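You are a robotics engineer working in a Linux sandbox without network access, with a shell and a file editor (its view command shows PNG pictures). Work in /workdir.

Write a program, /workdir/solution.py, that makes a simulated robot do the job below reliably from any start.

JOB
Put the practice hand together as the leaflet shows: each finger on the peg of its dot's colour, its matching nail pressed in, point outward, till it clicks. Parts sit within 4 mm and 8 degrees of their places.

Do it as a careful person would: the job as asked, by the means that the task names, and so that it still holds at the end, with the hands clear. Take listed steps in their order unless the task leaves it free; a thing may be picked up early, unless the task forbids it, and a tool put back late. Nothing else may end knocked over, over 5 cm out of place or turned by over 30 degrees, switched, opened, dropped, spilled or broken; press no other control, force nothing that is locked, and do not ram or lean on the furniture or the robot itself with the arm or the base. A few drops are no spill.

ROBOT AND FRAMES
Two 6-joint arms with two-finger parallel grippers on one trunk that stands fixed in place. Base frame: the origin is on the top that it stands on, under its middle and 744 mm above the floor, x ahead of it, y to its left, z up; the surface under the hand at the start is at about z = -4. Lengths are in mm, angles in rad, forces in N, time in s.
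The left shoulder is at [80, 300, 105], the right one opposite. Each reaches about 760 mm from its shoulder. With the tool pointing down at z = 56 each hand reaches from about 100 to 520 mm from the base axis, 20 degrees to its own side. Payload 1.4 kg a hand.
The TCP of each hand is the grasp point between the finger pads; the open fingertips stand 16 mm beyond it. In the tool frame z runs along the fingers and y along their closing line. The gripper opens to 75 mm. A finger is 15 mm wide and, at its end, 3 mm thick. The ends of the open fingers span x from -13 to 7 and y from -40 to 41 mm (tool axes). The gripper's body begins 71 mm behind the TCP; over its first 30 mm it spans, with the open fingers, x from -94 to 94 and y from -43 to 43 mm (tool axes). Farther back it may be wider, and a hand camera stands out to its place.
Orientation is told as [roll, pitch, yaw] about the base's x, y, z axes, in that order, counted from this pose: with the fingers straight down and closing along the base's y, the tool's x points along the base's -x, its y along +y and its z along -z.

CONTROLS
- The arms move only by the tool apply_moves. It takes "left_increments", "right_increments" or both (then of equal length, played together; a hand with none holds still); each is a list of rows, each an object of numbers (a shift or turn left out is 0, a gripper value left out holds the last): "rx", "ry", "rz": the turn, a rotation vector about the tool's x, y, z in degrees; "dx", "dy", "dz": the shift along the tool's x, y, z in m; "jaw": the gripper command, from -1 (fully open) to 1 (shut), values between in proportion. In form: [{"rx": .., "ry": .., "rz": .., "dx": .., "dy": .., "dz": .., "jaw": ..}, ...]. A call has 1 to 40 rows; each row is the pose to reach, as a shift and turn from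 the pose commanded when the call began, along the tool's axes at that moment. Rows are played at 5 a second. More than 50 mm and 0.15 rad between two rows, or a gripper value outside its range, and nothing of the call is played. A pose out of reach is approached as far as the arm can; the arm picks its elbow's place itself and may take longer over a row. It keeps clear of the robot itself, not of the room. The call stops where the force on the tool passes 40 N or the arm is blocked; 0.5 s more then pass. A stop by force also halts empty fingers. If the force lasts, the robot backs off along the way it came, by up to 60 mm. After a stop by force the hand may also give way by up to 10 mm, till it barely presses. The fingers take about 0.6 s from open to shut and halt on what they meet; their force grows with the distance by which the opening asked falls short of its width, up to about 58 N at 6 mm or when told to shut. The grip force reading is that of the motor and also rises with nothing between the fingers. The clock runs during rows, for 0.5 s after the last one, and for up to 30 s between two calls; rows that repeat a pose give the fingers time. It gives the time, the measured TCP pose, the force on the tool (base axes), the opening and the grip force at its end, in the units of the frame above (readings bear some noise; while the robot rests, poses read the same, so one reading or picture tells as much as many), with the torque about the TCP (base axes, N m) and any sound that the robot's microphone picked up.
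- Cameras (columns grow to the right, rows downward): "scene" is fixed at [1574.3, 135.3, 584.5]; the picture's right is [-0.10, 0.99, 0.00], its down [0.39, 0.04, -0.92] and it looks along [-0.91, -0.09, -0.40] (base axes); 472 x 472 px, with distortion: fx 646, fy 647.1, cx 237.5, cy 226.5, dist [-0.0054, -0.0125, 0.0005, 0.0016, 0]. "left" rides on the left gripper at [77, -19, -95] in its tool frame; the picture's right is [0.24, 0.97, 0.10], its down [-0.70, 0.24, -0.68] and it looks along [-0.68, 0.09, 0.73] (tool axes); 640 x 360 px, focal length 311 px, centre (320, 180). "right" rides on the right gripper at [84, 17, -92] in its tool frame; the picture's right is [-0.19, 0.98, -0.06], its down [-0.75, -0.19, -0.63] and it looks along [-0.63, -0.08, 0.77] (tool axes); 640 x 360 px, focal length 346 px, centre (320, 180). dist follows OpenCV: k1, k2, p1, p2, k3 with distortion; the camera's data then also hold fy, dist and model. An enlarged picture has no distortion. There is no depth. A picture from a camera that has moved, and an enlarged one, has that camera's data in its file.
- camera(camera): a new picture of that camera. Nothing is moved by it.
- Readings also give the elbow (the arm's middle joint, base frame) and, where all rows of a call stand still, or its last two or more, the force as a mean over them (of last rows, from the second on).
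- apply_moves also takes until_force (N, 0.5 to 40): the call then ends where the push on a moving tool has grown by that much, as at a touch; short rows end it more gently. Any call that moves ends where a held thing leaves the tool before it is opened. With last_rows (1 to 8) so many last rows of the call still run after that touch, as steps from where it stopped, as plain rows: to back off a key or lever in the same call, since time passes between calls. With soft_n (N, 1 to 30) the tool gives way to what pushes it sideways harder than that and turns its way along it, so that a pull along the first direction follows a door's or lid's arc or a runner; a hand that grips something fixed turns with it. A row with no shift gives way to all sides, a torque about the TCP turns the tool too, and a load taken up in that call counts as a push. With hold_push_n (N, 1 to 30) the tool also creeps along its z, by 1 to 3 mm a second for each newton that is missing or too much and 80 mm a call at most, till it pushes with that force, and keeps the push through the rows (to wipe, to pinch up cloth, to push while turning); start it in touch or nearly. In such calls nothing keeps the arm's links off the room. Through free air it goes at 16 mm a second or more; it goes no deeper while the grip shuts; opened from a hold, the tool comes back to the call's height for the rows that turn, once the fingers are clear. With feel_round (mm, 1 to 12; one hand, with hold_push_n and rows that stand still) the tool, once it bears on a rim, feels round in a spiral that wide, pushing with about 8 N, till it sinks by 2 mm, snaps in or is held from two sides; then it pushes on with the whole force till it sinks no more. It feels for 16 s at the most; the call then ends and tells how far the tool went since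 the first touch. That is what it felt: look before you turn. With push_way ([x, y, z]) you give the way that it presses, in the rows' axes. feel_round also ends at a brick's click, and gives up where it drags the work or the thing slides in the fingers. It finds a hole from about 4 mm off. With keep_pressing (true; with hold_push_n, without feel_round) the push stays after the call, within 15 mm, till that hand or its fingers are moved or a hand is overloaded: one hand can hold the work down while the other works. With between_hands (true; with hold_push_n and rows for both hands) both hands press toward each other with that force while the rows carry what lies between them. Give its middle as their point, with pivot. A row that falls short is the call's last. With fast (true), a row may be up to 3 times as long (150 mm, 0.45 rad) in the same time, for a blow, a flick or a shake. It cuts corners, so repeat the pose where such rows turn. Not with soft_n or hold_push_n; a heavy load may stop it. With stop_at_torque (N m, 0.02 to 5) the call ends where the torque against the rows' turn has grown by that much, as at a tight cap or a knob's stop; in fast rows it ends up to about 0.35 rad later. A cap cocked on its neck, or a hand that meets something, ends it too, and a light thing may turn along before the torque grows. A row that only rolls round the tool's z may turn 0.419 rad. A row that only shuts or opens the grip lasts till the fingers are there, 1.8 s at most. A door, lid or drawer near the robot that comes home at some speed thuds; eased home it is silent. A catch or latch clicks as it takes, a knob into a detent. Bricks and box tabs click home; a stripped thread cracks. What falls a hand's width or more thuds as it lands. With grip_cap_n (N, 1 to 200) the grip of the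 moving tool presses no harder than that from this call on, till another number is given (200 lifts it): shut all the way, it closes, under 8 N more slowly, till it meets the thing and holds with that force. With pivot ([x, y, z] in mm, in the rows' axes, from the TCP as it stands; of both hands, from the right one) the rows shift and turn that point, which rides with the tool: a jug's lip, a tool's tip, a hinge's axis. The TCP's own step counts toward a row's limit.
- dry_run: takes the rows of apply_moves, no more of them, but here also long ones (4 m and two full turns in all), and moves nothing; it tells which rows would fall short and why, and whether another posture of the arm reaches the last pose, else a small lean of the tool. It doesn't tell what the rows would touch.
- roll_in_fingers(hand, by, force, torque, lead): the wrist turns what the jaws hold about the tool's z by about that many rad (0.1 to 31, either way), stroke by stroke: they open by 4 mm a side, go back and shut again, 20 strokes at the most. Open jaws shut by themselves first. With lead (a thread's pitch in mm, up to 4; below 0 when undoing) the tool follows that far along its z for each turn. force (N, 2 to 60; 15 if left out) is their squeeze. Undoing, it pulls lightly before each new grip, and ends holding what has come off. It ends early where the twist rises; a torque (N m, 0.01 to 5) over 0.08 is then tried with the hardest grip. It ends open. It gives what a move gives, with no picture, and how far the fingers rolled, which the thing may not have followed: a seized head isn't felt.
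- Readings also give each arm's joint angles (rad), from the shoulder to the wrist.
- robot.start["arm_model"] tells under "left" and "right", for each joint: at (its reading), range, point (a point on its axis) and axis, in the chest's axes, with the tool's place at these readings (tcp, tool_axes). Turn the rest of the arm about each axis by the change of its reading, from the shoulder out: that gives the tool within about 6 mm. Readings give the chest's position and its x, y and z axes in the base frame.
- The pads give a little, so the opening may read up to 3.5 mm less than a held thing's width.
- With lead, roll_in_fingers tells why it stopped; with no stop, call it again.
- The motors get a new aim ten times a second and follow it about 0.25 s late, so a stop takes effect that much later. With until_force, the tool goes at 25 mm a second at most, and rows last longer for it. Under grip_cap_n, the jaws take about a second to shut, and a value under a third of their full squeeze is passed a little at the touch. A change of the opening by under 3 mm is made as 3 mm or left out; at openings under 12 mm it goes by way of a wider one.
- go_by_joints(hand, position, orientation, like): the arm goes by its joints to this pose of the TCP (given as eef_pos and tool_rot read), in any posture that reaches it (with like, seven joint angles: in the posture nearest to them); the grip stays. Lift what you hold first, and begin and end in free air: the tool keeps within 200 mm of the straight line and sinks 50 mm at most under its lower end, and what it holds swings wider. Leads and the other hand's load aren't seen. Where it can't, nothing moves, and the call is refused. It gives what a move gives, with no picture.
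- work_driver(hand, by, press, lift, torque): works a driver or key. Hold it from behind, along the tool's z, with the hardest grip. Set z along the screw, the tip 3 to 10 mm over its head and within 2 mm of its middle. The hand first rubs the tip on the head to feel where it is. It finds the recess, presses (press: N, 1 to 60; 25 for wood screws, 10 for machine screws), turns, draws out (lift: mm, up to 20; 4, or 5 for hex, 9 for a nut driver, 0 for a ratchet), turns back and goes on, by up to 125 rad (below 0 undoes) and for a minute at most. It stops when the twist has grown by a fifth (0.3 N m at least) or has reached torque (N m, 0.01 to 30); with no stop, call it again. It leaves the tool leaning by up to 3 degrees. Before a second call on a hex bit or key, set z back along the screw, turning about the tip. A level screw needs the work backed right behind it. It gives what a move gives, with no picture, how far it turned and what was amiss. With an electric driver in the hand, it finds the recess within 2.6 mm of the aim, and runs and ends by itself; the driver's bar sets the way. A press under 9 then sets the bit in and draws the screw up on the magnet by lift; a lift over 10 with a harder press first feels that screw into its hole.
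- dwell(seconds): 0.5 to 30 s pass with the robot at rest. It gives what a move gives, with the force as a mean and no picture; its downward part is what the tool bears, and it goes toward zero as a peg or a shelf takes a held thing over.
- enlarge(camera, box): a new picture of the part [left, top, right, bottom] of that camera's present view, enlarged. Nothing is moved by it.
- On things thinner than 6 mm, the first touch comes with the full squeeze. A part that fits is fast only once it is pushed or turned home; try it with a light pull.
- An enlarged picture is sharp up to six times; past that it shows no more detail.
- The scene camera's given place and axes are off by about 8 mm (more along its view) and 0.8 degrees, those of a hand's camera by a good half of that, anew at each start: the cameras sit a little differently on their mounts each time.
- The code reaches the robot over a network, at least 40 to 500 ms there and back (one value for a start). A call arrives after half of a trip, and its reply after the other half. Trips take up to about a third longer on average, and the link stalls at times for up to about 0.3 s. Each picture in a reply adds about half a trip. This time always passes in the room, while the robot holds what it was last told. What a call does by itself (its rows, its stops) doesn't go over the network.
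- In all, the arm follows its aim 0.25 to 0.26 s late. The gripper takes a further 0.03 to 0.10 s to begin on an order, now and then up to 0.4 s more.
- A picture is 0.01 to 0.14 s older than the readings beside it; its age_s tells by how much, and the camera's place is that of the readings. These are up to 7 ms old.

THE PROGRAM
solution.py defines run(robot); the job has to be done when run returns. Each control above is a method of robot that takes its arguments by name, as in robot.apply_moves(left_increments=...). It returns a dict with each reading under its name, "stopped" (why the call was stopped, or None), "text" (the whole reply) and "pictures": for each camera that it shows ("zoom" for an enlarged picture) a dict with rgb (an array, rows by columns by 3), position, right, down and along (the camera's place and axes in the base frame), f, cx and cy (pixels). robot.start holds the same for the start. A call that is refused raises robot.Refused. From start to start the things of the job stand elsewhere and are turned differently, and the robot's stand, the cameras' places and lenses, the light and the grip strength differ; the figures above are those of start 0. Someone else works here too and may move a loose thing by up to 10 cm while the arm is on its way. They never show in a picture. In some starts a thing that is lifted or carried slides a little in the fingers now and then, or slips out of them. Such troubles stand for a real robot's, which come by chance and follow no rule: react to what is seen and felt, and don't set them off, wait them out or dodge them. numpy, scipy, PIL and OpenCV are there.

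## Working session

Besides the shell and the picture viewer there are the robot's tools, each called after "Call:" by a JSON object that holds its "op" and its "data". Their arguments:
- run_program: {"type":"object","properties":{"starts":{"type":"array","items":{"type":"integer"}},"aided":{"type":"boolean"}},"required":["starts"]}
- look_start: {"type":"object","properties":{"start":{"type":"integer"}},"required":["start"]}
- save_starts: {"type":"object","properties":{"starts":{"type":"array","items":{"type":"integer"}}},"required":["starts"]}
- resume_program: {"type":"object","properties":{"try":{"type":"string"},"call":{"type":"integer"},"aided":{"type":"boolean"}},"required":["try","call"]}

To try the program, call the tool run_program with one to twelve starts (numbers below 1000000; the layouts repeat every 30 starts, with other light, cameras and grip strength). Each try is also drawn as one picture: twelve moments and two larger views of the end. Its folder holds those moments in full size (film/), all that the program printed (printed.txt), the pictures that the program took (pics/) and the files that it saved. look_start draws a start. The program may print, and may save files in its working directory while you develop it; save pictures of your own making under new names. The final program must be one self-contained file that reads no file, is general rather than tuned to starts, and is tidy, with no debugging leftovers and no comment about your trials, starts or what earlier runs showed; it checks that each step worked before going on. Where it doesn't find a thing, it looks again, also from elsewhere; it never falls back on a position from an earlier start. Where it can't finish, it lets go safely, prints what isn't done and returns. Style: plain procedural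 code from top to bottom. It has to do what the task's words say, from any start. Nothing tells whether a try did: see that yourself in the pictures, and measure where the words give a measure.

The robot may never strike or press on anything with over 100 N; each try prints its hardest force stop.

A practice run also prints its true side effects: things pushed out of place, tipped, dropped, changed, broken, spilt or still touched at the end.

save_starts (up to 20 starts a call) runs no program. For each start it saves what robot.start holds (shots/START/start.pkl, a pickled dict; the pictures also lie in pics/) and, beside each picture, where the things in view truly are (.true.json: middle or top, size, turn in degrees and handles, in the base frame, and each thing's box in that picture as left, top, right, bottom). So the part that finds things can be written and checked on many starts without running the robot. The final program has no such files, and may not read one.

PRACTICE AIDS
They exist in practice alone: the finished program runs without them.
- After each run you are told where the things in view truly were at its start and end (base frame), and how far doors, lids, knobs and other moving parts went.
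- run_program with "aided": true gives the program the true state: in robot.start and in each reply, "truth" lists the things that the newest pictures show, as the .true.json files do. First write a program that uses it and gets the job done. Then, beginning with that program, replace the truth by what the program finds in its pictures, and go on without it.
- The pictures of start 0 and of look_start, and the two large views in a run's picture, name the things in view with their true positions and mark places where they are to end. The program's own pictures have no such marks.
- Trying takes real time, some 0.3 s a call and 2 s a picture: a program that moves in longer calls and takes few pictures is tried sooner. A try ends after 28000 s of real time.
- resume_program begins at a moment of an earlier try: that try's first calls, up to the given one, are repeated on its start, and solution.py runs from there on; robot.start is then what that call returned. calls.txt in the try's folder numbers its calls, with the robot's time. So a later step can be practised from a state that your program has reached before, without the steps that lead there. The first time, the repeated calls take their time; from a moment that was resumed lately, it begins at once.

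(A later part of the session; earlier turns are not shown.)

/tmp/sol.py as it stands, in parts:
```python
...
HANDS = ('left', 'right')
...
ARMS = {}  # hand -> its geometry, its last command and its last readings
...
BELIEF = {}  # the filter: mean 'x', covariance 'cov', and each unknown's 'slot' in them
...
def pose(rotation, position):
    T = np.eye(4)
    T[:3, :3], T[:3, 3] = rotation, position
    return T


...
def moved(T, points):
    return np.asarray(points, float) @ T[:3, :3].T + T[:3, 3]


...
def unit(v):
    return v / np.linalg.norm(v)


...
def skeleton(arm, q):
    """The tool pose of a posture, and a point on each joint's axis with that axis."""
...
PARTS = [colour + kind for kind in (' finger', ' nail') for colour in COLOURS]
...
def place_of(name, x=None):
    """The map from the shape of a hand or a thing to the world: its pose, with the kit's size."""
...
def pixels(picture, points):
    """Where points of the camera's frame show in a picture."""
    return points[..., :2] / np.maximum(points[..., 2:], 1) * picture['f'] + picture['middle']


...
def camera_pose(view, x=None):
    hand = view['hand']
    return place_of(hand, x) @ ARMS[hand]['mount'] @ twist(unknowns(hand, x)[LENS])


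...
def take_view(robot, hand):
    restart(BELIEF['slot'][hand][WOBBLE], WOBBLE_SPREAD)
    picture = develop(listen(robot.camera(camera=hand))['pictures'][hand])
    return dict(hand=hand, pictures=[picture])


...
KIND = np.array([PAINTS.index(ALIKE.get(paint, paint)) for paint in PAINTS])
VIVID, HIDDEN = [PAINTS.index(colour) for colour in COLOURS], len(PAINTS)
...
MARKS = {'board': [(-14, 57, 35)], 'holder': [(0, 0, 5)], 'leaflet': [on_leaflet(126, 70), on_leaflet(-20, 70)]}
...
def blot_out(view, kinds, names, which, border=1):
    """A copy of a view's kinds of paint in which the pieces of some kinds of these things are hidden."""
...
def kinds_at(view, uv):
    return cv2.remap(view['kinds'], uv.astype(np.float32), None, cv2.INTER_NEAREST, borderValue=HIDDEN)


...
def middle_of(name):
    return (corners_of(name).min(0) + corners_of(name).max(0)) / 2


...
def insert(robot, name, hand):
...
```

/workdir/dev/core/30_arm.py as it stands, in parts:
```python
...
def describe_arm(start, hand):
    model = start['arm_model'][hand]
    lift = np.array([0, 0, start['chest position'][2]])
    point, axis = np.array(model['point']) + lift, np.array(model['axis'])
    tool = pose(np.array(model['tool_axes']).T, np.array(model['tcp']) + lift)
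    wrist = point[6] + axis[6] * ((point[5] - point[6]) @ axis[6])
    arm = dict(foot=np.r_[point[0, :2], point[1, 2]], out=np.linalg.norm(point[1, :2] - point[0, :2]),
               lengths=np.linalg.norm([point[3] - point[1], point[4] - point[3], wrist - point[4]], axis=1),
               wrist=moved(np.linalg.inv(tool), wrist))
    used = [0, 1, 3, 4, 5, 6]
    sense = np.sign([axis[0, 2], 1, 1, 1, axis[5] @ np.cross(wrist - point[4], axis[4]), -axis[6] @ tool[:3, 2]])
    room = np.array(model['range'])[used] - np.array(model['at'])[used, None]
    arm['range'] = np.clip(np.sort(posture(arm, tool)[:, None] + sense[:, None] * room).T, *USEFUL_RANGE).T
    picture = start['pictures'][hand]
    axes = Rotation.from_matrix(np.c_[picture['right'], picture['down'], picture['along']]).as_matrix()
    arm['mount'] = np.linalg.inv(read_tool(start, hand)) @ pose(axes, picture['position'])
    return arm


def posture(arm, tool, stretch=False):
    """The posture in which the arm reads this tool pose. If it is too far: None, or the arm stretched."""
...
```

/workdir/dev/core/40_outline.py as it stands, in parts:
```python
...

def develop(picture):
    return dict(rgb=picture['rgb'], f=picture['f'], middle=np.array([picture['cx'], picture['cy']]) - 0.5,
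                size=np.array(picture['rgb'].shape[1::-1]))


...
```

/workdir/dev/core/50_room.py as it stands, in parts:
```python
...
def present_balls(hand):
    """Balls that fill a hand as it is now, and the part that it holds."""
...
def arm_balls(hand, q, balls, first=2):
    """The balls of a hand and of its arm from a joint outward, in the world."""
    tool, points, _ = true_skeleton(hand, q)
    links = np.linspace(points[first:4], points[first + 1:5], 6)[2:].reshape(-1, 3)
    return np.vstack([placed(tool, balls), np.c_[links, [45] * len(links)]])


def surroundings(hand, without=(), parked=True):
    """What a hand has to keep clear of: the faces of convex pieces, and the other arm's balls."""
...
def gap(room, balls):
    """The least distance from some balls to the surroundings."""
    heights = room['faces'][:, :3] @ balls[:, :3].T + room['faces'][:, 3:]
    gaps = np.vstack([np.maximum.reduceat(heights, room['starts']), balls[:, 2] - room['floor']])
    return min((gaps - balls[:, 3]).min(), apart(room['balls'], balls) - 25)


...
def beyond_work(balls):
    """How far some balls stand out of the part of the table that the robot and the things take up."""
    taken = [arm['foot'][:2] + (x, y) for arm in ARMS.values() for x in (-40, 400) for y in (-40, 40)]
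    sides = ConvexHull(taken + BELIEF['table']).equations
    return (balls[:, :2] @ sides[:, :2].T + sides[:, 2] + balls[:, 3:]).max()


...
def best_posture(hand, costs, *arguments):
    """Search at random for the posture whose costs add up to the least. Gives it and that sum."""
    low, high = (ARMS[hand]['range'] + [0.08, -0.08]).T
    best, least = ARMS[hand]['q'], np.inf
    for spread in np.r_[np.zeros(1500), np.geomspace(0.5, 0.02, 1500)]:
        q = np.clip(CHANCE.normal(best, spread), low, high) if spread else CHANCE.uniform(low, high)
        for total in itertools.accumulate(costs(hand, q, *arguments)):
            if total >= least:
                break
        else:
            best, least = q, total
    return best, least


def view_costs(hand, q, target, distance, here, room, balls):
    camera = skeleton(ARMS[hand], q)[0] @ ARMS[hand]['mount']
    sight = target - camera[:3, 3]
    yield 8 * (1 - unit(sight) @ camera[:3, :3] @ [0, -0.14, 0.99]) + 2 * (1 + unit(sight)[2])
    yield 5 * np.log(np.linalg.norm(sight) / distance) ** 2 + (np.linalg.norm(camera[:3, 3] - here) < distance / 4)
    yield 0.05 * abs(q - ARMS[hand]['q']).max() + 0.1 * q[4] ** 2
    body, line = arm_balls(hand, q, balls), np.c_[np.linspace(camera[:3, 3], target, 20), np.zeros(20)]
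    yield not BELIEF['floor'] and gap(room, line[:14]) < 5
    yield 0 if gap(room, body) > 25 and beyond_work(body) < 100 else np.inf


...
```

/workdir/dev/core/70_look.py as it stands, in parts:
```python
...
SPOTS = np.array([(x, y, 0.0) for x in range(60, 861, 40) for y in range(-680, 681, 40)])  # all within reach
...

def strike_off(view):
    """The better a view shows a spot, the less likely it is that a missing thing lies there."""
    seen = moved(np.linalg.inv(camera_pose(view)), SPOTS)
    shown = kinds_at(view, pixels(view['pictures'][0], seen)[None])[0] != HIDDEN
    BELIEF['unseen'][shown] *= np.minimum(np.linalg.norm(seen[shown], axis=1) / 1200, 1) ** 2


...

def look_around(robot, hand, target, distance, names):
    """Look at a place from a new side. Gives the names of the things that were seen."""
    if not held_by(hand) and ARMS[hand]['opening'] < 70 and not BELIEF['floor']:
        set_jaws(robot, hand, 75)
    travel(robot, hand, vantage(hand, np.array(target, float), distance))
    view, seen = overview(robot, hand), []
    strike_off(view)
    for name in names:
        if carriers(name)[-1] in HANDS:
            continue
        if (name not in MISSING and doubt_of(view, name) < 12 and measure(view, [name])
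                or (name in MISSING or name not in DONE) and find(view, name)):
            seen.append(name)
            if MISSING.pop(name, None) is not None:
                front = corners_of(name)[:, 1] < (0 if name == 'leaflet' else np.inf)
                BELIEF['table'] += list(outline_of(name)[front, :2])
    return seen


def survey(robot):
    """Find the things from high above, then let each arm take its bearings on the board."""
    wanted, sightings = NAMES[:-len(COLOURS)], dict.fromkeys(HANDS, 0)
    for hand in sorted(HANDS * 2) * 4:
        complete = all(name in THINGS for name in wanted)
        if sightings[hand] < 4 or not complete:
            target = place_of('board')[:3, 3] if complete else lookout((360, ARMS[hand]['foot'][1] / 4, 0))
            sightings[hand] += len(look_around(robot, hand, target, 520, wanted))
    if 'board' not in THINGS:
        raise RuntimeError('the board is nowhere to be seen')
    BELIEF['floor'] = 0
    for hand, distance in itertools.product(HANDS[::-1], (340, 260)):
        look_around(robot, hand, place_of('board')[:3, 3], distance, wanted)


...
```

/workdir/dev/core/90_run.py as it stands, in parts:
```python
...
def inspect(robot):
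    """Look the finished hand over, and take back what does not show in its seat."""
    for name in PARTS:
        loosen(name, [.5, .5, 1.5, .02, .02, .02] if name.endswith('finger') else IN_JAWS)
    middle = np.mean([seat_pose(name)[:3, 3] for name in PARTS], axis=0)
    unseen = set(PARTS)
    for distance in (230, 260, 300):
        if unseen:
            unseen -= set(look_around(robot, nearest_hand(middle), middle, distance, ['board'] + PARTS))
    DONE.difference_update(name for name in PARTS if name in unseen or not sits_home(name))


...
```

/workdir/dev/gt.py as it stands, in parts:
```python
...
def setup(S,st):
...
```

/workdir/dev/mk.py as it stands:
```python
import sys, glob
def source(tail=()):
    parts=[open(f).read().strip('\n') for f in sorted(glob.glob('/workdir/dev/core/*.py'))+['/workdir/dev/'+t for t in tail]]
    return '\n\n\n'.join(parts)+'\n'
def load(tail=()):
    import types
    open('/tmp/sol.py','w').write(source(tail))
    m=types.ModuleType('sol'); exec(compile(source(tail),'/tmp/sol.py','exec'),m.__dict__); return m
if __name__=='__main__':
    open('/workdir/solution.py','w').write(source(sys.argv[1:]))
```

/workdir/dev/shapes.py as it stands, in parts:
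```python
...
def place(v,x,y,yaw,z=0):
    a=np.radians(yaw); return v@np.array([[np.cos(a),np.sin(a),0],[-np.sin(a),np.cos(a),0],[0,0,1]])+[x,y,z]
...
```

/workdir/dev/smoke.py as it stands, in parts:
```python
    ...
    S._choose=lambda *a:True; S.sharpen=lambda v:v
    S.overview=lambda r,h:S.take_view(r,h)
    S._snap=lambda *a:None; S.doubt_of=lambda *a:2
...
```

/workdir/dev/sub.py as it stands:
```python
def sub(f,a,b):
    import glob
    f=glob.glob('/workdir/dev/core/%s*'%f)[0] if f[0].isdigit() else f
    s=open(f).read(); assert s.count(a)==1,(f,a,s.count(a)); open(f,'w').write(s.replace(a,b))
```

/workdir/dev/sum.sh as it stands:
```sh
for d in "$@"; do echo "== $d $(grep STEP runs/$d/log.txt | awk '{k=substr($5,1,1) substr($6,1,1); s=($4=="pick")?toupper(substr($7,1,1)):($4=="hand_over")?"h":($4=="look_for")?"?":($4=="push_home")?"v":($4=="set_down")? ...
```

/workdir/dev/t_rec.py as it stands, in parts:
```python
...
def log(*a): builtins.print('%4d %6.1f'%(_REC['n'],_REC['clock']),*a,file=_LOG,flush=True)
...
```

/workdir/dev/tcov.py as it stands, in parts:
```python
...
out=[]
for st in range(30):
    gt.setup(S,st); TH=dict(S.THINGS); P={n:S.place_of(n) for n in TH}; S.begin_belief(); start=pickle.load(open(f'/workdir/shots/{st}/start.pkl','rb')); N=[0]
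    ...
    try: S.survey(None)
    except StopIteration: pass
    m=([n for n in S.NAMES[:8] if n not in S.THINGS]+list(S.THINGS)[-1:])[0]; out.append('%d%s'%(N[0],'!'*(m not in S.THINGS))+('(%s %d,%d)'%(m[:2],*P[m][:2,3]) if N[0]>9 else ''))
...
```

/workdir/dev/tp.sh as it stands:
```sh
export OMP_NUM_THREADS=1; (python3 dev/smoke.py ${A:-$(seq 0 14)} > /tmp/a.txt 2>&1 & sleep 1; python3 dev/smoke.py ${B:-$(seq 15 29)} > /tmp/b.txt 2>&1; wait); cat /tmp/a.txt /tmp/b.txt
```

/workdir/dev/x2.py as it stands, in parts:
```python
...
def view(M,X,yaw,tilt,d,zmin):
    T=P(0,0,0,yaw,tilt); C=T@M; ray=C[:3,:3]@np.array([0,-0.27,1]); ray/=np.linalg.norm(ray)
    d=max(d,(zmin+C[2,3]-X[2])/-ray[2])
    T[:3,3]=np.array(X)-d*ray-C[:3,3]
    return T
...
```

View /workdir/pics/m.png

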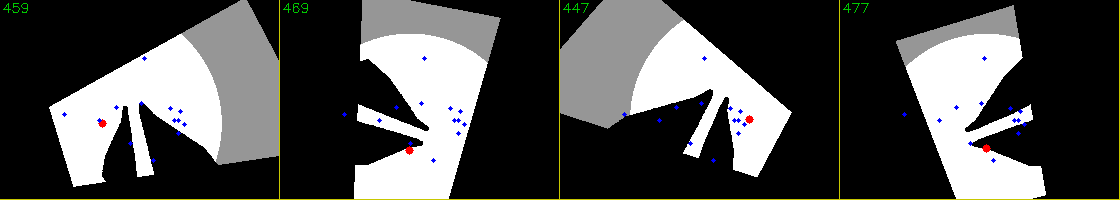

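```bash
cd /workdir/dev; python3 - <<'E'
from sub import sub
s=open('core/50_room.py').read(); i=s.index('def view_costs('); open('core/50_room.py','w').write(s[:i].rstrip('\n')+'\n')
s=open('core/70_look.py').read(); i=s.index('def strike_off('); j=s.index('def look_around(')
s=s[:i]+'''def overlooked(view, camera):
    """How likely a thing at each spot is to be overlooked in a view from this camera pose."""
    seen = (SPOTS - camera[:3, 3]) @ camera[:3, :3]
    hidden = kinds_at(view, pixels(view['pictures'][0], seen)[None])[0] == HIDDEN
    return np.where(hidden, 1, np.minimum(0.15 + (np.linalg.norm(seen, axis=1) / 900) ** 4, 1))


def left_to_see(near, radius):
    """Each spot's share of what is left to see in the neighbourhood of a place."""
    weights = BELIEF['unseen'] / (1 + (np.linalg.norm(SPOTS - near, axis=1) / radius) ** 6)
    return weights / weights.sum()


def lookout(near):
    return SPOTS[np.argmax((cdist(SPOTS, SPOTS) < 150) @ left_to_see(near, 330))]


def view_costs(hand, q, target, distance, blank, weights, here, room, balls):
    camera = skeleton(ARMS[hand], q)[0] @ ARMS[hand]['mount']
    sight = target - camera[:3, 3]
    yield 8 * (1 - unit(sight) @ camera[:3, :3] @ [0, -0.14, 0.99]) + 2 * (1 + unit(sight)[2])
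    yield 5 * np.log(np.linalg.norm(sight) / distance) ** 2 + (np.linalg.norm(camera[:3, 3] - here) < distance / 4)
    yield 0.05 * abs(q - ARMS[hand]['q']).max() + 0.1 * q[4] ** 2 + 2 * weights @ overlooked(blank, camera)
    body, line = arm_balls(hand, q, balls), np.c_[np.linspace(camera[:3, 3], target, 20), np.zeros(20)]
    yield not BELIEF['floor'] and gap(room, line[:14]) < 5
    yield 0 if gap(room, body) > 25 and beyond_work(body) < 100 else np.inf


def vantage(hand, target, distance):
    """A new posture from which the hand's camera looks past the jaws and down at a place as well as it can."""
    blank = dict(hand=hand, pictures=[ARMS[hand]['lens']])
    blank['kinds'] = blot_out(blank, np.zeros(ARMS[hand]['lens']['size'][::-1], np.uint8), [hand], KIND, 7)
    weights, here = left_to_see(target, distance / 3), (place_of(hand) @ ARMS[hand]['mount'])[:3, 3]
    return best_posture(hand, view_costs, target, distance, blank, weights, here,
                        surroundings(hand), present_balls(hand))[0]


'''+s[j:]
open('core/70_look.py','w').write(s)
sub('70',"    strike_off(view)\n","    BELIEF['unseen'] *= overlooked(view, camera_pose(view))\n")
sub('40','''def develop(picture):
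    return dict(rgb=picture['rgb'], f=picture['f'], middle=np.array([picture['cx'], picture['cy']]) - 0.5,
                size=np.array(picture['rgb'].shape[1::-1]))
''','''def lens_of(picture):
    return dict(f=picture['f'], middle=np.array([picture['cx'], picture['cy']]) - 0.5,
                size=np.array(picture['rgb'].shape[1::-1]))


def develop(picture):
    return dict(lens_of(picture), rgb=picture['rgb'])
''')
sub('30','''    return arm


def posture''','''    return dict(arm, lens=lens_of(picture))


def posture''')
sub('70','''    for hand, distance in itertools.product(HANDS[::-1], (340, 260)):
''','''    for hand, distance in itertools.product(HANDS[::-1], (340, 260)):
        BELIEF['unseen'][:] = 1
''')
sub('90','''    unseen = set(PARTS)
''','''    unseen, BELIEF['unseen'][:] = set(PARTS), 1
''')
E
export OMP_NUM_THREADS=1; time python3 tcov.py core
```

```text
Traceback (most recent call last):
  File "/workdir/dev/tcov.py", line 23, in <module>
    try: S.survey(None)
         ~~~~~~~~^^^^^^
  File "<string>", line 1364, in survey
RuntimeError: the board is nowhere to be seen

real	3m14.275s
user	3m10.917s
sys	0m0.240s
```

```bash
cd /workdir/dev; python3 - <<'E'
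from sub import sub
sub('tcov.py',"except StopIteration: pass","except (StopIteration,RuntimeError): pass")
sub('tcov.py',"for st in range(30):","for st in range(*map(int,sys.argv[2:])):")
sub('70',"np.minimum(0.15 + (np.linalg.norm(seen, axis=1) / 900) ** 4, 1)","np.minimum(0.35 + (np.linalg.norm(seen, axis=1) / 1000) ** 4, 1)")
E
cat > /tmp/p.py <<'E'
import sys; sys.path.insert(0,'/workdir/dev')
import mk,gt,numpy as np,cv2
S=mk.load(); im=np.full((500,700,3),255,np.uint8); px=lambda p:(int((700-p[1])/2),int((900-p[0])/2))
for st in range(30):
    gt.setup(S,st)
    for n in S.THINGS:
        if 'nail' not in n: cv2.circle(im,px(S.moved(S.place_of(n),S.MARKS.get(n,[S.middle_of(n)])[0])),3,{'board':(0,0,0),'holder':(200,0,0),'leaflet':(0,160,0)}.get(n,(0,0,255)),-1)
for x in range(0,900,200): cv2.line(im,px((x,700)),px((x,-700)),(200,200,200))
for y in range(-600,700,200): cv2.line(im,px((-100,y)),px((900,y)),(200,200,200))
cv2.imwrite('/workdir/pics/m.png',im)
E
python3 /tmp/p.py; export OMP_NUM_THREADS=1; python3 tcov.py core 0 15 & python3 tcov.py core 15 30; wait
```

```text
core 5 9 6 4 5 8 7 5 4 9 7 5 3 4 6
core 9 7 5 6 10(le 581,6) 4 6 7 16!(bl 167,511) 5 9 5 8 6 9
```

View /workdir/pics/m.png

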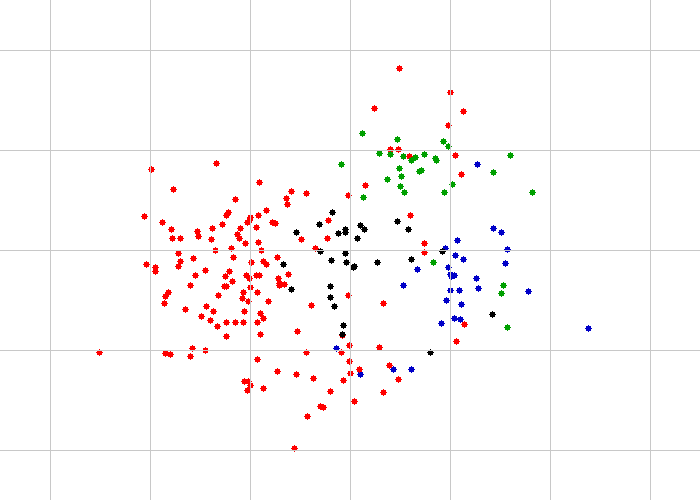

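```bash
cd /workdir/dev; python3 - <<'E'
from sub import sub
sub('70',"for x in range(60, 861, 40) for y in range(-680, 681, 40)])  # all within reach","for x in range(-20, 821, 40) for y in range(-640, 641, 40)])  # all within reach")
sub('70','''    return SPOTS[np.argmax((cdist(SPOTS, SPOTS) < 150) @ left_to_see(near, 330))]
''','''    """The spot at which to look next. It counts as partly seen from now on, even if it cannot be seen."""
    around = cdist(SPOTS, SPOTS) < 150
    best = np.argmax(around @ left_to_see(near, 330))
    BELIEF['unseen'][around[best]] *= 0.6
    return SPOTS[best]
''')
sub('70',"ARMS[hand]['foot'][1] / 4","ARMS[hand]['foot'][1] / 3")
E
export OMP_NUM_THREADS=1; python3 tcov.py core 0 15 & python3 tcov.py core 15 30; wait; cd ..; bash dev/tp.sh
```

```text
core 6 7 7 5 4 8 6 9 9 16(te 314,193) 8 9 14(le 362,-384) 14(re 571,247) 13(le 634,-48)
core 3 11(ye 287,193) 16!(le 648,17) 7 4 16!(le 623,-174) 16(bo 387,2) 10(ye 448,258) 4 16!(bo 315,-22) 5 7 11(ho 244,-477) 4 10(pu 391,321)
Traceback (most recent call last):
  File "/workdir/dev/smoke.py", line 36, in <module>
    k=w[4][0]+w[5][0]; o[k]=o.get(k,'')+{'pick':w[6][0].upper(),'hand_over':'h','look_for':'?','push_home':'v'}.get(w[3],'')
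      ~^^^
IndexError: list index out of range
Traceback (most recent call last):
  File "/workdir/dev/smoke.py", line 36, in <module>
    k=w[4][0]+w[5][0]; o[k]=o.get(k,'')+{'pick':w[6][0].upper(),'hand_over':'h','look_for':'?','push_home':'v'}.get(w[3],'')
      ~^^^
IndexError: list index out of range
```

```bash
cd /workdir/dev; export OMP_NUM_THREADS=1; grep STEP /tmp/smoke/0/log.txt | head -3; tail -12 /tmp/smoke/0/log.txt | cut -c1-150; 
mkv(){ rm -rf v_$1; cp -r core v_$1; sed -i "s/np.minimum(0.35 +/np.minimum($2 +/; s/\*= 0.6$/*= $3/; s/left_to_see(near, 330)/left_to_see(near, $4)/; s/+ 2 \* weights/+ $5 * weights/" v_$1/70_look.py; sed -i "s/np.zeros(1500), np.geomspace(0.5, 0.02, 1500)/np.zeros(700), np.geomspace(0.5, 0.02, 700)/" v_$1/50_room.py; }
mkv a 0.5 0.85 280 3; mkv b 0.35 0.9 250 2; mkv c 0.5 0.85 280 6; mkv d 0.6 0.9 300 8
(python3 tcov.py v_a 0 30; python3 tcov.py v_c 0 30) & (python3 tcov.py v_b 0 30;python3 tcov.py v_d 0 30); wait; rm -rf v_?
```

```text
   2    0.0 STEP pick teal finger right [-0.2 13.  14. ] p-52 r2 k-13 r None
  18    0.0 STEP set_down teal finger right [-0.2 13.  14. ] p-52 r2 k-13 r [257. 215.   0.   0.   0. 171.]
  30    0.0 STEP pick teal finger left [  0.  -13.3   4. ] p0 r0 k0 r None
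  File "/tmp/sol.py", line 1340, in look_around
    BELIEF['unseen'] *= overlooked(view, camera_pose(view))
                        ~~~~~~~~~~^^^^^^^^^^^^^^^^^^^^^^^^^
  File "/tmp/sol.py", line 1296, in overlooked
    hidden = kinds_at(view, pixels(view['pictures'][0], seen)[None])[0] == HIDDEN
             ~~~~~~~~^^^^^^^^^^^^^^^^^^^^^^^^^^^^^^^^^^^^^^^^^^^^^^^
  File "/tmp/sol.py", line 683, in kinds_at
    return cv2.remap(view['kinds'], uv.astype(np.float32), None, cv2.INTER_NEAREST, borderValue=HIDDEN)
                     ~~~~^^^^^^^^^
KeyError: 'kinds'

 611    0.0 END 21 s
v_b 7 9 8 7 8 7 4 4 3 4 7 7 11(ho 244,-477) 6 7 9 5 8 6 8 8 4 5 14(bl 167,511) 8 7 8 11(le 362,-384) 10(te 428,344) 9
v_a 9 5 7 7 7 13(ye 357,137) 16!(te 415,200) 10(te 286,340) 8 16!(te 114,23) 8 8 4 8 5 6 9 6 6 7 4 7 6 16!(re 4,90) 8 14(bo 382,-6) 4 15(le 362,-384) 11(te 428,344) 9
v_d 6 7 9 4 7 8 4 6 6 11(te 114,23) 4 9 7 8 5 4 9 7 6 6 12(le 574,37) 5 12(le 637,-9) 13(re 4,90) 6 7 10(bl 451,331) 7 9 11(bo 387,5)
v_c 5 8 12(pu 459,391) 3 6 10(bl 217,44) 10(bo 387,2) 7 5 11(te 114,23) 10(le 587,97) 7 7 7 6 8 11(ho 318,-356) 5 5 7 6 6 6 9 6 10(bo 382,-6) 6 4 4 16!(bl 309,189)
```

```bash
cd /workdir/dev; python3 - <<'E'
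from sub import sub
sub('70',"*= 0.6\n","*= 0.9\n"); sub('70',"left_to_see(near, 330)","left_to_see(near, 255)"); sub('70',"+ 2 * weights","+ 2.5 * weights")
sub('smoke.py',"S.overview=lambda r,h:S.take_view(r,h)","S.overview=lambda r,h:dict(S.take_view(r,h),kinds=np.zeros((360,640),np.uint8))")
E
cd ..; bash dev/tp.sh | cut -c1-160
```

```text
0 RL  R   RL  RL  RL  R   R   RL  RR  RL  612 22s []
1 LL  L   L   L   LL  R   R   R   R   R   464 12s []
2 L   L   LL  LL  LR  R   R   R   R   R   491 13s []
3 LR  RR  LR  RR  R   R   RR  R   L   R   555 17s []
4 L   LL  L   LR  LL  R   R   R   R   R   494 15s []
5 L   R   LR  LR  R   R   R   R   R   R   463 12s []
6 LL  L   L   L   LR  R   R   R   R   R   461 11s []
7 L   L   L   L   L   R   RR  RL  R   RL  495 13s []
8 RR  L   LL  L   R   R   R   R   R   R   462 15s []
9 R   LL  L   L   R   R   R   R   R   R   436 12s []
10 R   R   RL  LR  R   RR  RR  RL  RR  RR  608 18s []
11 LL  LL  LL  LL  R   R   R   R   R   R   520 15s []
12 LR  R   R   R   LR  R   R   R   R   R   464 13s []
13 R   L   LR  R   LR  R   R   R   R   R   463 13s []
14 LL  R   L   L   L   R   R   R   R   R   436 12s []
15 L   LL  L   LR  L   R   R   R   R   R   463 13s []
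16 LR  L   L   LR  RR  RR  RR  RL  RR  RR  640 16s []
17 L   LL  L   L   L   R   R   R   R   R   431 11s []
18 LL  L   R   v   LR  R   R   R   R   R   448 12s []
19 L   LL  L   LR  LL  RL  RL  RL  R   L   589 17s []
20 L   L   L   L   L   R   R   R   R   R   403 9s []
21 LR  L   LR  L   L   R   R   R   R   R   466 12s []
22 R   LL  L   L   LR  R   R   R   R   R   462 11s []
23 L   L   L   RL  RL  L   R   R   L   L   471 20s []
24 L   L   R   R   LR  R   R   R   R   R   435 12s []
25 L   R   L   L   LR  R   R   R   R   R   434 12s []
26 R   L   LL  LL  L   L   R   R   L   R   469 13s []
27 LR  RR  R   LR  R   L   R   R   R   R   492 17s []
28 L   L   L   LL  L   L   L   R   L   L   435 14s []
29 L   L   L   L   LL  R   R   R   R   R   434 12s []
```

```bash
cd /workdir; python3 dev/mk.py t_rec.py t_dev.py; cp -r dev/core dev/core_v4
```

```text
(no output)
```

Call:
{"op": "run_program", "data": {"starts": [90,97,100,102,103,106,108,113,115,116], "aided": true}}

```text
start 90: the program ran to its end; ended at 340 s after 298 calls; force stops 0; side effects: none; picture: runs/023_start90/film.png
truly, at the start (base frame, mm): practice hand board middle [409.0, 93.0, 21.0], turned 30.0 degrees; practice thumb middle [602.0, -81.0, 5.0], turned 118.0 degrees; practice index finger middle [396.0, -149.0, 5.0], turned 17.0 degrees; practice middle finger middle [763.0, -98.0, 5.0], turned 114.0 degrees; practice ring finger middle [588.0, -211.0, 5.0], turned -71.0 degrees; practice little finger middle [715.0, -202.0, 5.0], turned 18.0 degrees; red false nail middle [174.0, -19.0, 13.0], turned 173.0 degrees; yellow false nail middle [165.0, -87.0, 13.0], turned 173.0 degrees; teal false nail middle [182.0, 48.0, 13.0], turned 173.0 degrees; blue false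 nail middle [126.0, -48.0, 13.0], turned 173.0 degrees; purple false nail middle [134.0, 20.0, 13.0], turned 173.0 degrees; leaflet middle [444.0, -374.0, 123.0], turned 175.0 degrees; nail holder middle [151.0, -21.0, 4.0], turned 173.0 degrees
truly, at the end (base frame, mm): practice hand board middle [409.0, 93.0, 21.0], turned 30.0 degrees; practice thumb middle [602.0, -81.0, 5.0], turned 118.0 degrees; practice index finger middle [396.0, -149.0, 5.0], turned 17.0 degrees; practice middle finger middle [799.0, -54.0, 5.0], turned 131.0 degrees; practice ring finger middle [588.0, -211.0, 5.0], turned -71.0 degrees; practice little finger middle [715.0, -202.0, 5.0], turned 18.0 degrees; red false nail middle [174.0, -19.0, 13.0], turned 173.0 degrees; yellow false nail middle [165.0, -87.0, 13.0], turned 173.0 degrees; teal false nail middle [182.0, 48.0, 13.0], turned 173.0 degrees; blue false nail middle [126.0, -48.0, 13.0], turned 173.0 degrees; purple false nail middle [134.0, 20.0, 13.0], turned 173.0 degrees; leaflet middle [444.0, -374.0, 123.0], turned 175.0 degrees
0 done 298 calls 416 s

start 97: the program ran to its end; ended at 749 s after 623 calls; force stops 0; side effects: none; picture: runs/023_start97/film.png
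truly, at the start (base frame, mm): practice hand board middle [311.0, 23.0, 19.0], turned 85.0 degrees; practice thumb middle [255.0, 230.0, 2.0], turned -135.0 degrees; practice index finger middle [476.0, 243.0, 2.0], turned 61.0 degrees; practice middle finger middle [316.0, 364.0, 2.0], turned 128.0 degrees; practice ring finger middle [357.0, 240.0, 2.0], turned 19.0 degrees; practice little finger middle [455.0, 154.0, 2.0], turned 65.0 degrees; red false nail middle [356.0, -184.0, 10.0], turned -117.0 degrees; yellow false nail middle [424.0, -219.0, 10.0], turned -117.0 degrees; teal false nail middle [289.0, -150.0, 10.0], turned -117.0 degrees; blue false nail middle [368.0, -245.0, 10.0], turned -117.0 degrees; purple false nail middle [300.0, -211.0, 10.0], turned -117.0 degrees; nail holder middle [350.0, -209.0, 1.0], turned -117.0 degrees; leaflet middle [619.0, 14.0, 123.0], turned -97.0 degrees
truly, at the end (base frame, mm): practice hand board middle [311.0, 23.0, 19.0], turned 85.0 degrees; practice thumb middle [291.0, 88.0, 15.0], turned 139.0 degrees; practice index finger middle [350.0, 54.0, 15.0], turned 106.0 degrees; practice middle finger middle [360.0, 19.0, 15.0], turned 89.0 degrees; practice ring finger middle [350.0, -14.0, 15.0], turned 76.0 degrees; practice little finger middle [327.0, -41.0, 15.0], turned 59.0 degrees; red false nail middle [311.0, 111.0, 16.0], turned 138.0 degrees; yellow false nail middle [389.0, 65.0, 16.0], turned 106.0 degrees; teal false nail middle [406.0, 18.0, 18.0], turned 89.0 degrees; blue false nail middle [391.0, -25.0, 16.0], turned 75.0 degrees; purple false nail middle [355.0, -58.0, 16.0], turned 59.0 degrees; nail holder middle [348.0, -209.0, 1.0], turned -117.0 degrees
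10 done 623 calls 982 s

start 100: the program ran to its end; ended at 795 s after 754 calls; force stops 0; side effects: none; picture: runs/023_start100/film.png
truly, at the start (base frame, mm): practice hand board middle [409.0, -70.0, 22.0], turned 138.0 degrees; practice thumb middle [117.0, 38.0, 6.0], turned 17.0 degrees; practice index finger middle [251.0, -229.0, 6.0], turned -106.0 degrees; practice middle finger middle [290.0, 78.0, 6.0], turned 171.0 degrees; practice ring finger middle [230.0, 179.0, 6.0], turned -176.0 degrees; practice little finger middle [352.0, 122.0, 6.0], turned 43.0 degrees; red false nail middle [560.0, -232.0, 14.0], turned -71.0 degrees; teal false nail middle [490.0, -256.0, 14.0], turned -71.0 degrees; blue false nail middle [610.0, -266.0, 14.0], turned -71.0 degrees; purple false nail middle [540.0, -290.0, 14.0], turned -71.0 degrees; nail holder middle [572.0, -254.0, 5.0], turned -71.0 degrees; leaflet middle [587.0, 97.0, 120.0], turned -44.0 degrees
truly, at the end (base frame, mm): practice hand board middle [356.0, -95.0, 22.0], turned 138.0 degrees; practice thumb middle [294.0, -72.0, 18.0], turned -171.0 degrees; practice index finger middle [356.0, -47.0, 18.0], turned 156.0 degrees; practice middle finger middle [389.0, -59.0, 18.0], turned 141.0 degrees; practice ring finger middle [408.0, -86.0, 18.0], turned 128.0 degrees; practice little finger middle [415.0, -120.0, 18.0], turned 112.0 degrees; yellow false nail middle [372.0, -11.0, 20.0], turned 158.0 degrees; teal false nail middle [417.0, -24.0, 20.0], turned 141.0 degrees; blue false nail middle [440.0, -61.0, 20.0], turned 128.0 degrees
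10 done 754 calls 1020 s

start 102: the program ran to its end; ended at 246 s after 151 calls; force stops 0; side effects: none; picture: runs/023_start102/film.png
truly, at the start (base frame, mm): practice hand board middle [254.0, -229.0, 25.0], turned -176.0 degrees; practice thumb middle [293.0, -66.0, 9.0], turned 92.0 degrees; practice index finger middle [237.0, 105.0, 9.0], turned 52.0 degrees; practice middle finger middle [459.0, 43.0, 9.0], turned 80.0 degrees; practice ring finger middle [413.0, -149.0, 9.0], turned -179.0 degrees; practice little finger middle [308.0, 4.0, 9.0], turned -113.0 degrees; red false nail middle [241.0, -453.0, 17.0], turned -94.0 degrees; yellow false nail middle [313.0, -458.0, 17.0], turned -94.0 degrees; teal false nail middle [169.0, -448.0, 17.0], turned -94.0 degrees; blue false nail middle [274.0, -502.0, 17.0], turned -94.0 degrees; purple false nail middle [202.0, -497.0, 17.0], turned -94.0 degrees; nail holder middle [244.0, -477.0, 8.0], turned -94.0 degrees
truly, at the end (base frame, mm): practice hand board middle [254.0, -229.0, 25.0], turned -176.0 degrees; practice thumb middle [293.0, -66.0, 9.0], turned 92.0 degrees; practice index finger middle [237.0, 105.0, 9.0], turned 52.0 degrees; practice middle finger middle [459.0, 43.0, 9.0], turned 80.0 degrees; practice ring finger middle [413.0, -149.0, 9.0], turned -179.0 degrees; practice little finger middle [308.0, 4.0, 9.0], turned -113.0 degrees; red false nail middle [241.0, -453.0, 17.0], turned -94.0 degrees; yellow false nail middle [313.0, -458.0, 17.0], turned -94.0 degrees; blue false nail middle [274.0, -502.0, 17.0], turned -94.0 degrees; leaflet middle [578.0, -234.0, 139.0], turned -91.0 degrees; nail holder middle [244.0, -477.0, 8.0],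 turned -94.0 degrees
0 done 151 calls 301 s

start 103: the program ran to its end; ended at 667 s after 650 calls; force stops 0; side effects: none; picture: runs/023_start103/film.png
truly, at the start (base frame, mm): practice hand board middle [397.0, -102.0, 20.0], turned -97.0 degrees; practice thumb middle [420.0, 98.0, 4.0], turned -105.0 degrees; practice index finger middle [424.0, 221.0, 4.0], turned 94.0 degrees; practice middle finger middle [140.0, 12.0, 4.0], turned 39.0 degrees; practice ring finger middle [330.0, 131.0, 4.0], turned -118.0 degrees; practice little finger middle [206.0, -59.0, 4.0], turned 83.0 degrees; red false nail middle [391.0, -292.0, 12.0], turned -77.0 degrees; yellow false nail middle [463.0, -275.0, 12.0], turned -77.0 degrees; teal false nail middle [319.0, -309.0, 12.0], turned -77.0 degrees; blue false nail middle [438.0, -331.0, 12.0], turned -77.0 degrees; purple false nail middle [366.0, -348.0, 12.0], turned -77.0 degrees; nail holder middle [401.0, -315.0, 3.0], turned -77.0 degrees; leaflet middle [636.0, -52.0, 118.0], turned -89.0 degrees
truly, at the end (base frame, mm): practice hand board middle [387.0, -51.0, 20.0], turned -96.0 degrees; practice thumb middle [406.0, -115.0, 16.0], turned -43.0 degrees; practice index finger middle [349.0, -79.0, 16.0], turned -77.0 degrees; practice middle finger middle [339.0, -47.0, 16.0], turned -91.0 degrees; practice ring finger middle [350.0, -13.0, 16.0], turned -108.0 degrees; practice little finger middle [373.0, 13.0, 16.0], turned -121.0 degrees; red false nail middle [386.0, -137.0, 18.0], turned -44.0 degrees; yellow false nail middle [311.0, -88.0, 18.0], turned -78.0 degrees; teal false nail middle [294.0, -46.0, 18.0], turned -92.0 degrees; blue false nail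 middle [310.0, 0.0, 18.0], turned -107.0 degrees; purple false nail middle [345.0, 29.0, 18.0], turned -122.0 degrees; nail holder middle [399.0, -315.0, 3.0], turned -77.0 degrees
10 done 650 calls 945 s

start 106: the program ran to its end; ended at 1138 s after 1113 calls; force stops 0; side effects: none; picture: runs/023_start106/film.png
truly, at the start (base frame, mm): practice hand board middle [248.0, -138.0, 16.0], turned 100.0 degrees; practice thumb middle [468.0, -120.0, 1.0], turned -97.0 degrees; practice index finger middle [334.0, 140.0, 1.0], turned 65.0 degrees; practice middle finger middle [423.0, 44.0, 1.0], turned -67.0 degrees; practice ring finger middle [194.0, 87.0, 1.0], turned -44.0 degrees; practice little finger middle [414.0, 209.0, 1.0], turned 92.0 degrees; red false nail middle [318.0, -333.0, 8.0], turned -101.0 degrees; yellow false nail middle [387.0, -346.0, 8.0], turned -101.0 degrees; teal false nail middle [249.0, -320.0, 8.0], turned -101.0 degrees; blue false nail middle [344.0, -384.0, 8.0], turned -101.0 degrees; purple false nail middle [275.0, -371.0, 8.0], turned -101.0 degrees; nail holder middle [318.0, -356.0, 0.0], turned -101.0 degrees; leaflet middle [638.0, -188.0, 126.0], turned -85.0 degrees
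truly, at the end (base frame, mm): practice hand board middle [248.0, -138.0, 16.0], turned 100.0 degrees; practice thumb middle [215.0, -85.0, 12.0], turned 152.0 degrees; practice index finger middle [275.0, -102.0, 12.0], turned 119.0 degrees; practice middle finger middle [293.0, -129.0, 12.0], turned 105.0 degrees; practice ring finger middle [291.0, -162.0, 12.0], turned 91.0 degrees; practice little finger middle [277.0, -191.0, 12.0], turned 75.0 degrees; red false nail middle [317.0, -333.0, 8.0], turned -101.0 degrees; yellow false nail middle [386.0, -346.0, 8.0], turned -101.0 degrees; blue false nail middle [343.0, -384.0, 8.0], turned -101.0 degrees; purple false nail middle [275.0, -371.0, 8.0], turned -101.0 degrees; nail holder middle [317.0, -356.0, 0.0], turned -101.0 degrees
5 done 1113 calls 1428 s

start 108: the program ran to its end; ended at 785 s after 704 calls; force stops 0; side effects: none; picture: runs/023_start108/film.png
truly, at the start (base frame, mm): practice hand board middle [397.0, 48.0, 16.0], turned -91.0 degrees; practice thumb middle [399.0, 270.0, 1.0], turned 161.0 degrees; practice index finger middle [209.0, 0.0, 1.0], turned -1.0 degrees; practice middle finger middle [310.0, 263.0, 1.0], turned 94.0 degrees; practice ring finger middle [459.0, 200.0, 1.0], turned -61.0 degrees; red false nail middle [362.0, -181.0, 8.0], turned -130.0 degrees; yellow false nail middle [413.0, -225.0, 8.0], turned -130.0 degrees; teal false nail middle [311.0, -137.0, 8.0], turned -130.0 degrees; blue false nail middle [359.0, -236.0, 8.0], turned -130.0 degrees; purple false nail middle [308.0, -192.0, 8.0], turned -130.0 degrees; nail holder middle [351.0, -200.0, 0.0], turned -130.0 degrees; leaflet middle [640.0, 80.0, 131.0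], turned -84.0 degrees
truly, at the end (base frame, mm): practice hand board middle [398.0, 48.0, 16.0], turned -91.0 degrees; practice thumb middle [420.0, -8.0, 12.0], turned -38.0 degrees; practice index finger middle [366.0, 18.0, 12.0], turned -70.0 degrees; practice middle finger middle [354.0, 48.0, 12.0], turned -87.0 degrees; practice ring finger middle [360.0, 77.0, 12.0], turned -100.0 degrees; practice little finger middle [379.0, 103.0, 12.0], turned -115.0 degrees; red false nail middle [403.0, -30.0, 14.0], turned -39.0 degrees; yellow false nail middle [333.0, 6.0, 14.0], turned -72.0 degrees; teal false nail middle [313.0, 45.0, 14.0], turned -86.0 degrees; blue false nail middle [323.0, 84.0, 14.0], turned -101.0 degrees; purple false nail middle [353.0, 116.0, 14.0], turned -119.0 degrees; nail holder middle [349.0, -201.0, 0.0], turned -130.0 degrees
10 done 704 calls 1047 s

start 113: the program ran to its end; ended at 638 s after 476 calls; force stops 0; side effects: none; picture: runs/023_start113/film.png
truly, at the start (base frame, mm): practice hand board middle [264.0, 108.0, 16.0], turned -95.0 degrees; practice thumb middle [3.0, 111.0, 0.0], turned -177.0 degrees; practice index finger middle [190.0, 360.0, 0.0], turned -170.0 degrees; practice middle finger middle [258.0, 278.0, 0.0], turned -21.0 degrees; practice ring finger middle [196.0, 500.0, 0.0], turned 68.0 degrees; practice little finger middle [87.0, 59.0, 0.0], turned -2.0 degrees; red false nail middle [320.0, -87.0, 8.0], turned -74.0 degrees; yellow false nail middle [387.0, -68.0, 8.0], turned -74.0 degrees; teal false nail middle [253.0, -105.0, 8.0], turned -74.0 degrees; blue false nail middle [366.0, -121.0, 8.0], turned -74.0 degrees; purple false nail middle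 [299.0, -140.0, 8.0], turned -74.0 degrees; nail holder middle [330.0, -107.0, -1.0], turned -74.0 degrees; leaflet middle [556.0, 91.0, 113.0], turned -88.0 degrees
truly, at the end (base frame, mm): practice hand board middle [264.0, 108.0, 16.0], turned -95.0 degrees; practice thumb middle [3.0, 111.0, 0.0], turned -177.0 degrees; practice index finger middle [228.0, 81.0, 12.0], turned -77.0 degrees; practice middle finger middle [219.0, 111.0, 12.0], turned -89.0 degrees; practice ring finger middle [228.0, 141.0, 12.0], turned -104.0 degrees; practice little finger middle [249.0, 167.0, 12.0], turned -120.0 degrees; red false nail middle [320.0, -87.0, 8.0], turned -74.0 degrees; yellow false nail middle [387.0, -68.0, 8.0], turned -74.0 degrees; teal false nail middle [253.0, -105.0, 8.0], turned -74.0 degrees; blue false nail middle [366.0, -121.0, 8.0], turned -74.0 degrees; purple false nail middle [299.0, -140.0, 8.0], turned -74.0 degrees; nail holder middle [330.0, -107.0, -1.0], turned -74.0 degrees
4 done 476 calls 856 s

start 115: the program ran to its end; ended at 677 s after 579 calls; force stops 0; side effects: none; picture: runs/023_start115/film.png
truly, at the start (base frame, mm): practice hand board middle [382.0, -6.0, 16.0], turned -87.0 degrees; practice thumb middle [116.0, -67.0, 1.0], turned 88.0 degrees; practice index finger middle [325.0, 198.0, 1.0], turned 81.0 degrees; practice middle finger middle [386.0, 145.0, 1.0], turned 140.0 degrees; practice ring finger middle [195.0, 17.0, 1.0], turned 21.0 degrees; practice little finger middle [307.0, 369.0, 1.0], turned -71.0 degrees; red false nail middle [290.0, -173.0, 8.0], turned -73.0 degrees; yellow false nail middle [354.0, -154.0, 8.0], turned -73.0 degrees; teal false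 nail middle [225.0, -192.0, 8.0], turned -73.0 degrees; blue false nail middle [334.0, -205.0, 8.0], turned -73.0 degrees; purple false nail middle [270.0, -225.0, 8.0], turned -73.0 degrees; nail holder middle [300.0, -193.0, 0.0], turned -73.0 degrees; leaflet middle [610.0, -21.0, 116.0], turned -89.0 degrees
truly, at the end (base frame, mm): practice hand board middle [382.0, -7.0, 16.0], turned -87.0 degrees; practice thumb middle [408.0, -61.0, 12.0], turned -34.0 degrees; practice index finger middle [353.0, -38.0, 12.0], turned -68.0 degrees; practice middle finger middle [339.0, -8.0, 12.0], turned -85.0 degrees; practice ring finger middle [344.0, 20.0, 12.0], turned -94.0 degrees; practice little finger middle [361.0, 48.0, 12.0], turned -112.0 degrees; red false nail middle [393.0, -84.0, 14.0], turned -36.0 degrees; yellow false nail middle [320.0, -51.0, 14.0], turned -68.0 degrees; teal false nail middle [298.0, -12.0, 14.0], turned -85.0 degrees; blue false nail middle [306.0, 23.0, 14.0], turned -95.0 degrees; nail holder middle [297.0, -194.0, 0.0], turned -73.0 degrees
10 done 579 calls 919 s

start 116: the program ran to its end; ended at 765 s after 614 calls; force stops 0; side effects: none; picture: runs/023_start116/film.png
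truly, at the start (base frame, mm): practice hand board middle [379.0, 101.0, 20.0], turned -97.0 degrees; practice thumb middle [330.0, 319.0, 4.0], turned 173.0 degrees; practice index finger middle [358.0, 389.0, 4.0], turned 96.0 degrees; practice middle finger middle [152.0, 107.0, 4.0], turned 10.0 degrees; practice ring finger middle [422.0, 339.0, 4.0], turned -104.0 degrees; practice little finger middle [444.0, 275.0, 4.0], turned 96.0 degrees; red false nail middle [368.0, -113.0, 12.0], turned -121.0 degrees; yellow false nail middle [427.0, -148.0, 12.0], turned -121.0 degrees; teal false nail middle [310.0, -78.0, 12.0], turned -121.0 degrees; blue false nail middle [375.0, -169.0, 12.0], turned -121.0 degrees; purple false nail middle [316.0, -134.0, 12.0], turned -121.0 degrees; nail holder middle [361.0, -134.0, 4.0], turned -121.0 degrees; leaflet middle [635.0, 153.0, 138.0], turned -90.0 degrees
truly, at the end (base frame, mm): practice hand board middle [379.0, 101.0, 20.0], turned -97.0 degrees; practice thumb middle [395.0, 42.0, 16.0], turned -47.0 degrees; practice index finger middle [343.0, 75.0, 16.0], turned -78.0 degrees; practice middle finger middle [335.0, 106.0, 16.0], turned -93.0 degrees; practice ring finger middle [345.0, 136.0, 16.0], turned -106.0 degrees; practice little finger middle [368.0, 160.0, 16.0], turned -123.0 degrees; red false nail middle [374.0, 23.0, 18.0], turned -46.0 degrees; yellow false nail middle [308.0, 68.0, 18.0], turned -78.0 degrees; teal false nail middle [293.0, 108.0, 18.0], turned -92.0 degrees; blue false nail middle [308.0, 146.0, 18.0], turned -107.0 degrees; purple false nail middle [343.0, 176.0, 18.0], turned -123.0 degrees; nail holder middle [361.0, -133.0, 4.0], turned -121.0 degrees
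10 done 614 calls 955 s
```

```bash
cd /workdir; N=5 bash dev/sum.sh 023_start90 023_start102 023_start113; N=10 bash dev/sum.sh 023_start106 023_start97 023_start100 023_start103 023_start108 023_start115 023_start116
```

```text
== 023_start90  tf:R?R??RR?R????????
 105 110.4 PRINT the jaws have missed the teal finger
 132 144.6 PRINT the jaws have missed the teal finger
 145 150.6 measure r blf:5 NOT blue finger
 145 150.6 measure r puf:14 NOT purple finger
 145 150.6 measure r ref:22 NOT red finger
== 023_start102 
 44 46.8 measure r puf:64 NOT purple finger
 69 78.2 measure l puf:47 NOT purple finger
 95 117.7 PRINT no free way for the right hand
 135 185.8 PRINT no free way for the right hand
 141 222.6 PRINT the left arm stopped: out of reach
== 023_start113  tf:Li bf:Li yf:Li pf:R_Li????????????
 93 102.1 measure r bob:44 NOT board
 342 387.4 PRINT no hand can take the red finger
 354 400.8 PRINT no hand can take the red finger
 366 423.8 PRINT no hand can take the red finger
 377 440.5 PRINT no hand can take the red finger
== 023_start106  tf:L_R?Ri?Rh_Ri bf:L_Rii yf:Li pf:L_?Ri rf:R_Ri? tn:R_Ri????R?R????????L???????????????????????????
 55 45.0 measure r hoh:33 NOT holder
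 79 65.3 measure r blf:13 NOT blue finger
 136 130.2 measure r tef:0 NOT teal finger
 136 130.2 PRINT the teal finger is not where it was
 168 170.2 TEXT ['stopped in row 6 (right hand): the held thing left the tool; the commanded pose is now the measured one'] stoppe
 168 170.2 PRINT the right arm stopped: stopped in row 6 (right hand): the held thing left the tool; the commanded pose is now the
 182 178.3 measure r hoh:40 NOT holder
 341 366.0 PRINT the blue finger has not gone into its seat
 426 450.6 TEXT ['stopped in row 1 (left hand): the held thing left the tool; the commanded pose is now the measured one'] stopped
 426 450.6 PRINT the left arm stopped: stopped in row 1 (left hand): the held thing left the tool; the commanded pose is now the m
== 023_start97  tf:Li bf:Li yf:Li pf:Lii rf:Li? tn:Riv bn:Ri yn:R_Li pn:Ri rn:R_Li :I
 251 269.2 PRINT the purple finger has not gone into its seat
 323 349.3 measure r hoh:38 NOT holder
 323 349.3 measure r puf:1 NOT purple finger
 364 406.3 PRINT the teal nail is not home yet
== 023_start100  tf:Ri bf:Ri yf:R_Ri pf:L_Ri rf:L_Li? tn:R_Ri bn:R_Ri yn:R_Li pn:R_Ri rn:R_Ri :I
 92 83.2 measure l bob:0 NOT board
== 023_start103  tf:Ri bf:Li yf:Lii pf:Ri rf:L_Ri?? tn:Ri bn:Ri yn:Ri pn:Ri rn:RRi :I
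 124 105.9 measure r bob:0 NOT board
 259 246.0 PRINT something is in the way of the left hand
 416 420.0 measure r blf:64 NOT blue finger
 594 608.0 PRINT something is in the way of the right hand
== 023_start108  tf:L_Li bf:Li yf:Ri pf:L?L_Li rf:L_Ri? tn:Ri bn:Ri yn:Ri pn:Riv rn:Ri :I
 286 292.3 measure r yef:69 NOT yellow finger
 309 324.3 measure l puf:0 NOT purple finger
 309 324.3 PRINT the purple finger is not where it was
 631 685.6 PRINT the purple nail is not home yet
== 023_start115  tf:Li bf:Ri yf:Li pf:Li rf:L_Ri? tn:Ri bn:Ri yn:Ri pn:Ri rn:Ri :I
 224 253.0 measure l yef:64 NOT yellow finger
== 023_start116  tf:R_Li bf:Li yf:L_Li pf:L_Li rf:Li? tn:Li bn:Ri yn:Ri pn:Li rn:Ri :I
 71 85.4 measure r tef:13 NOT teal finger
 224 269.9 measure l yef:45 NOT yellow finger
 362 431.4 measure l ref:59 NOT red finger
```

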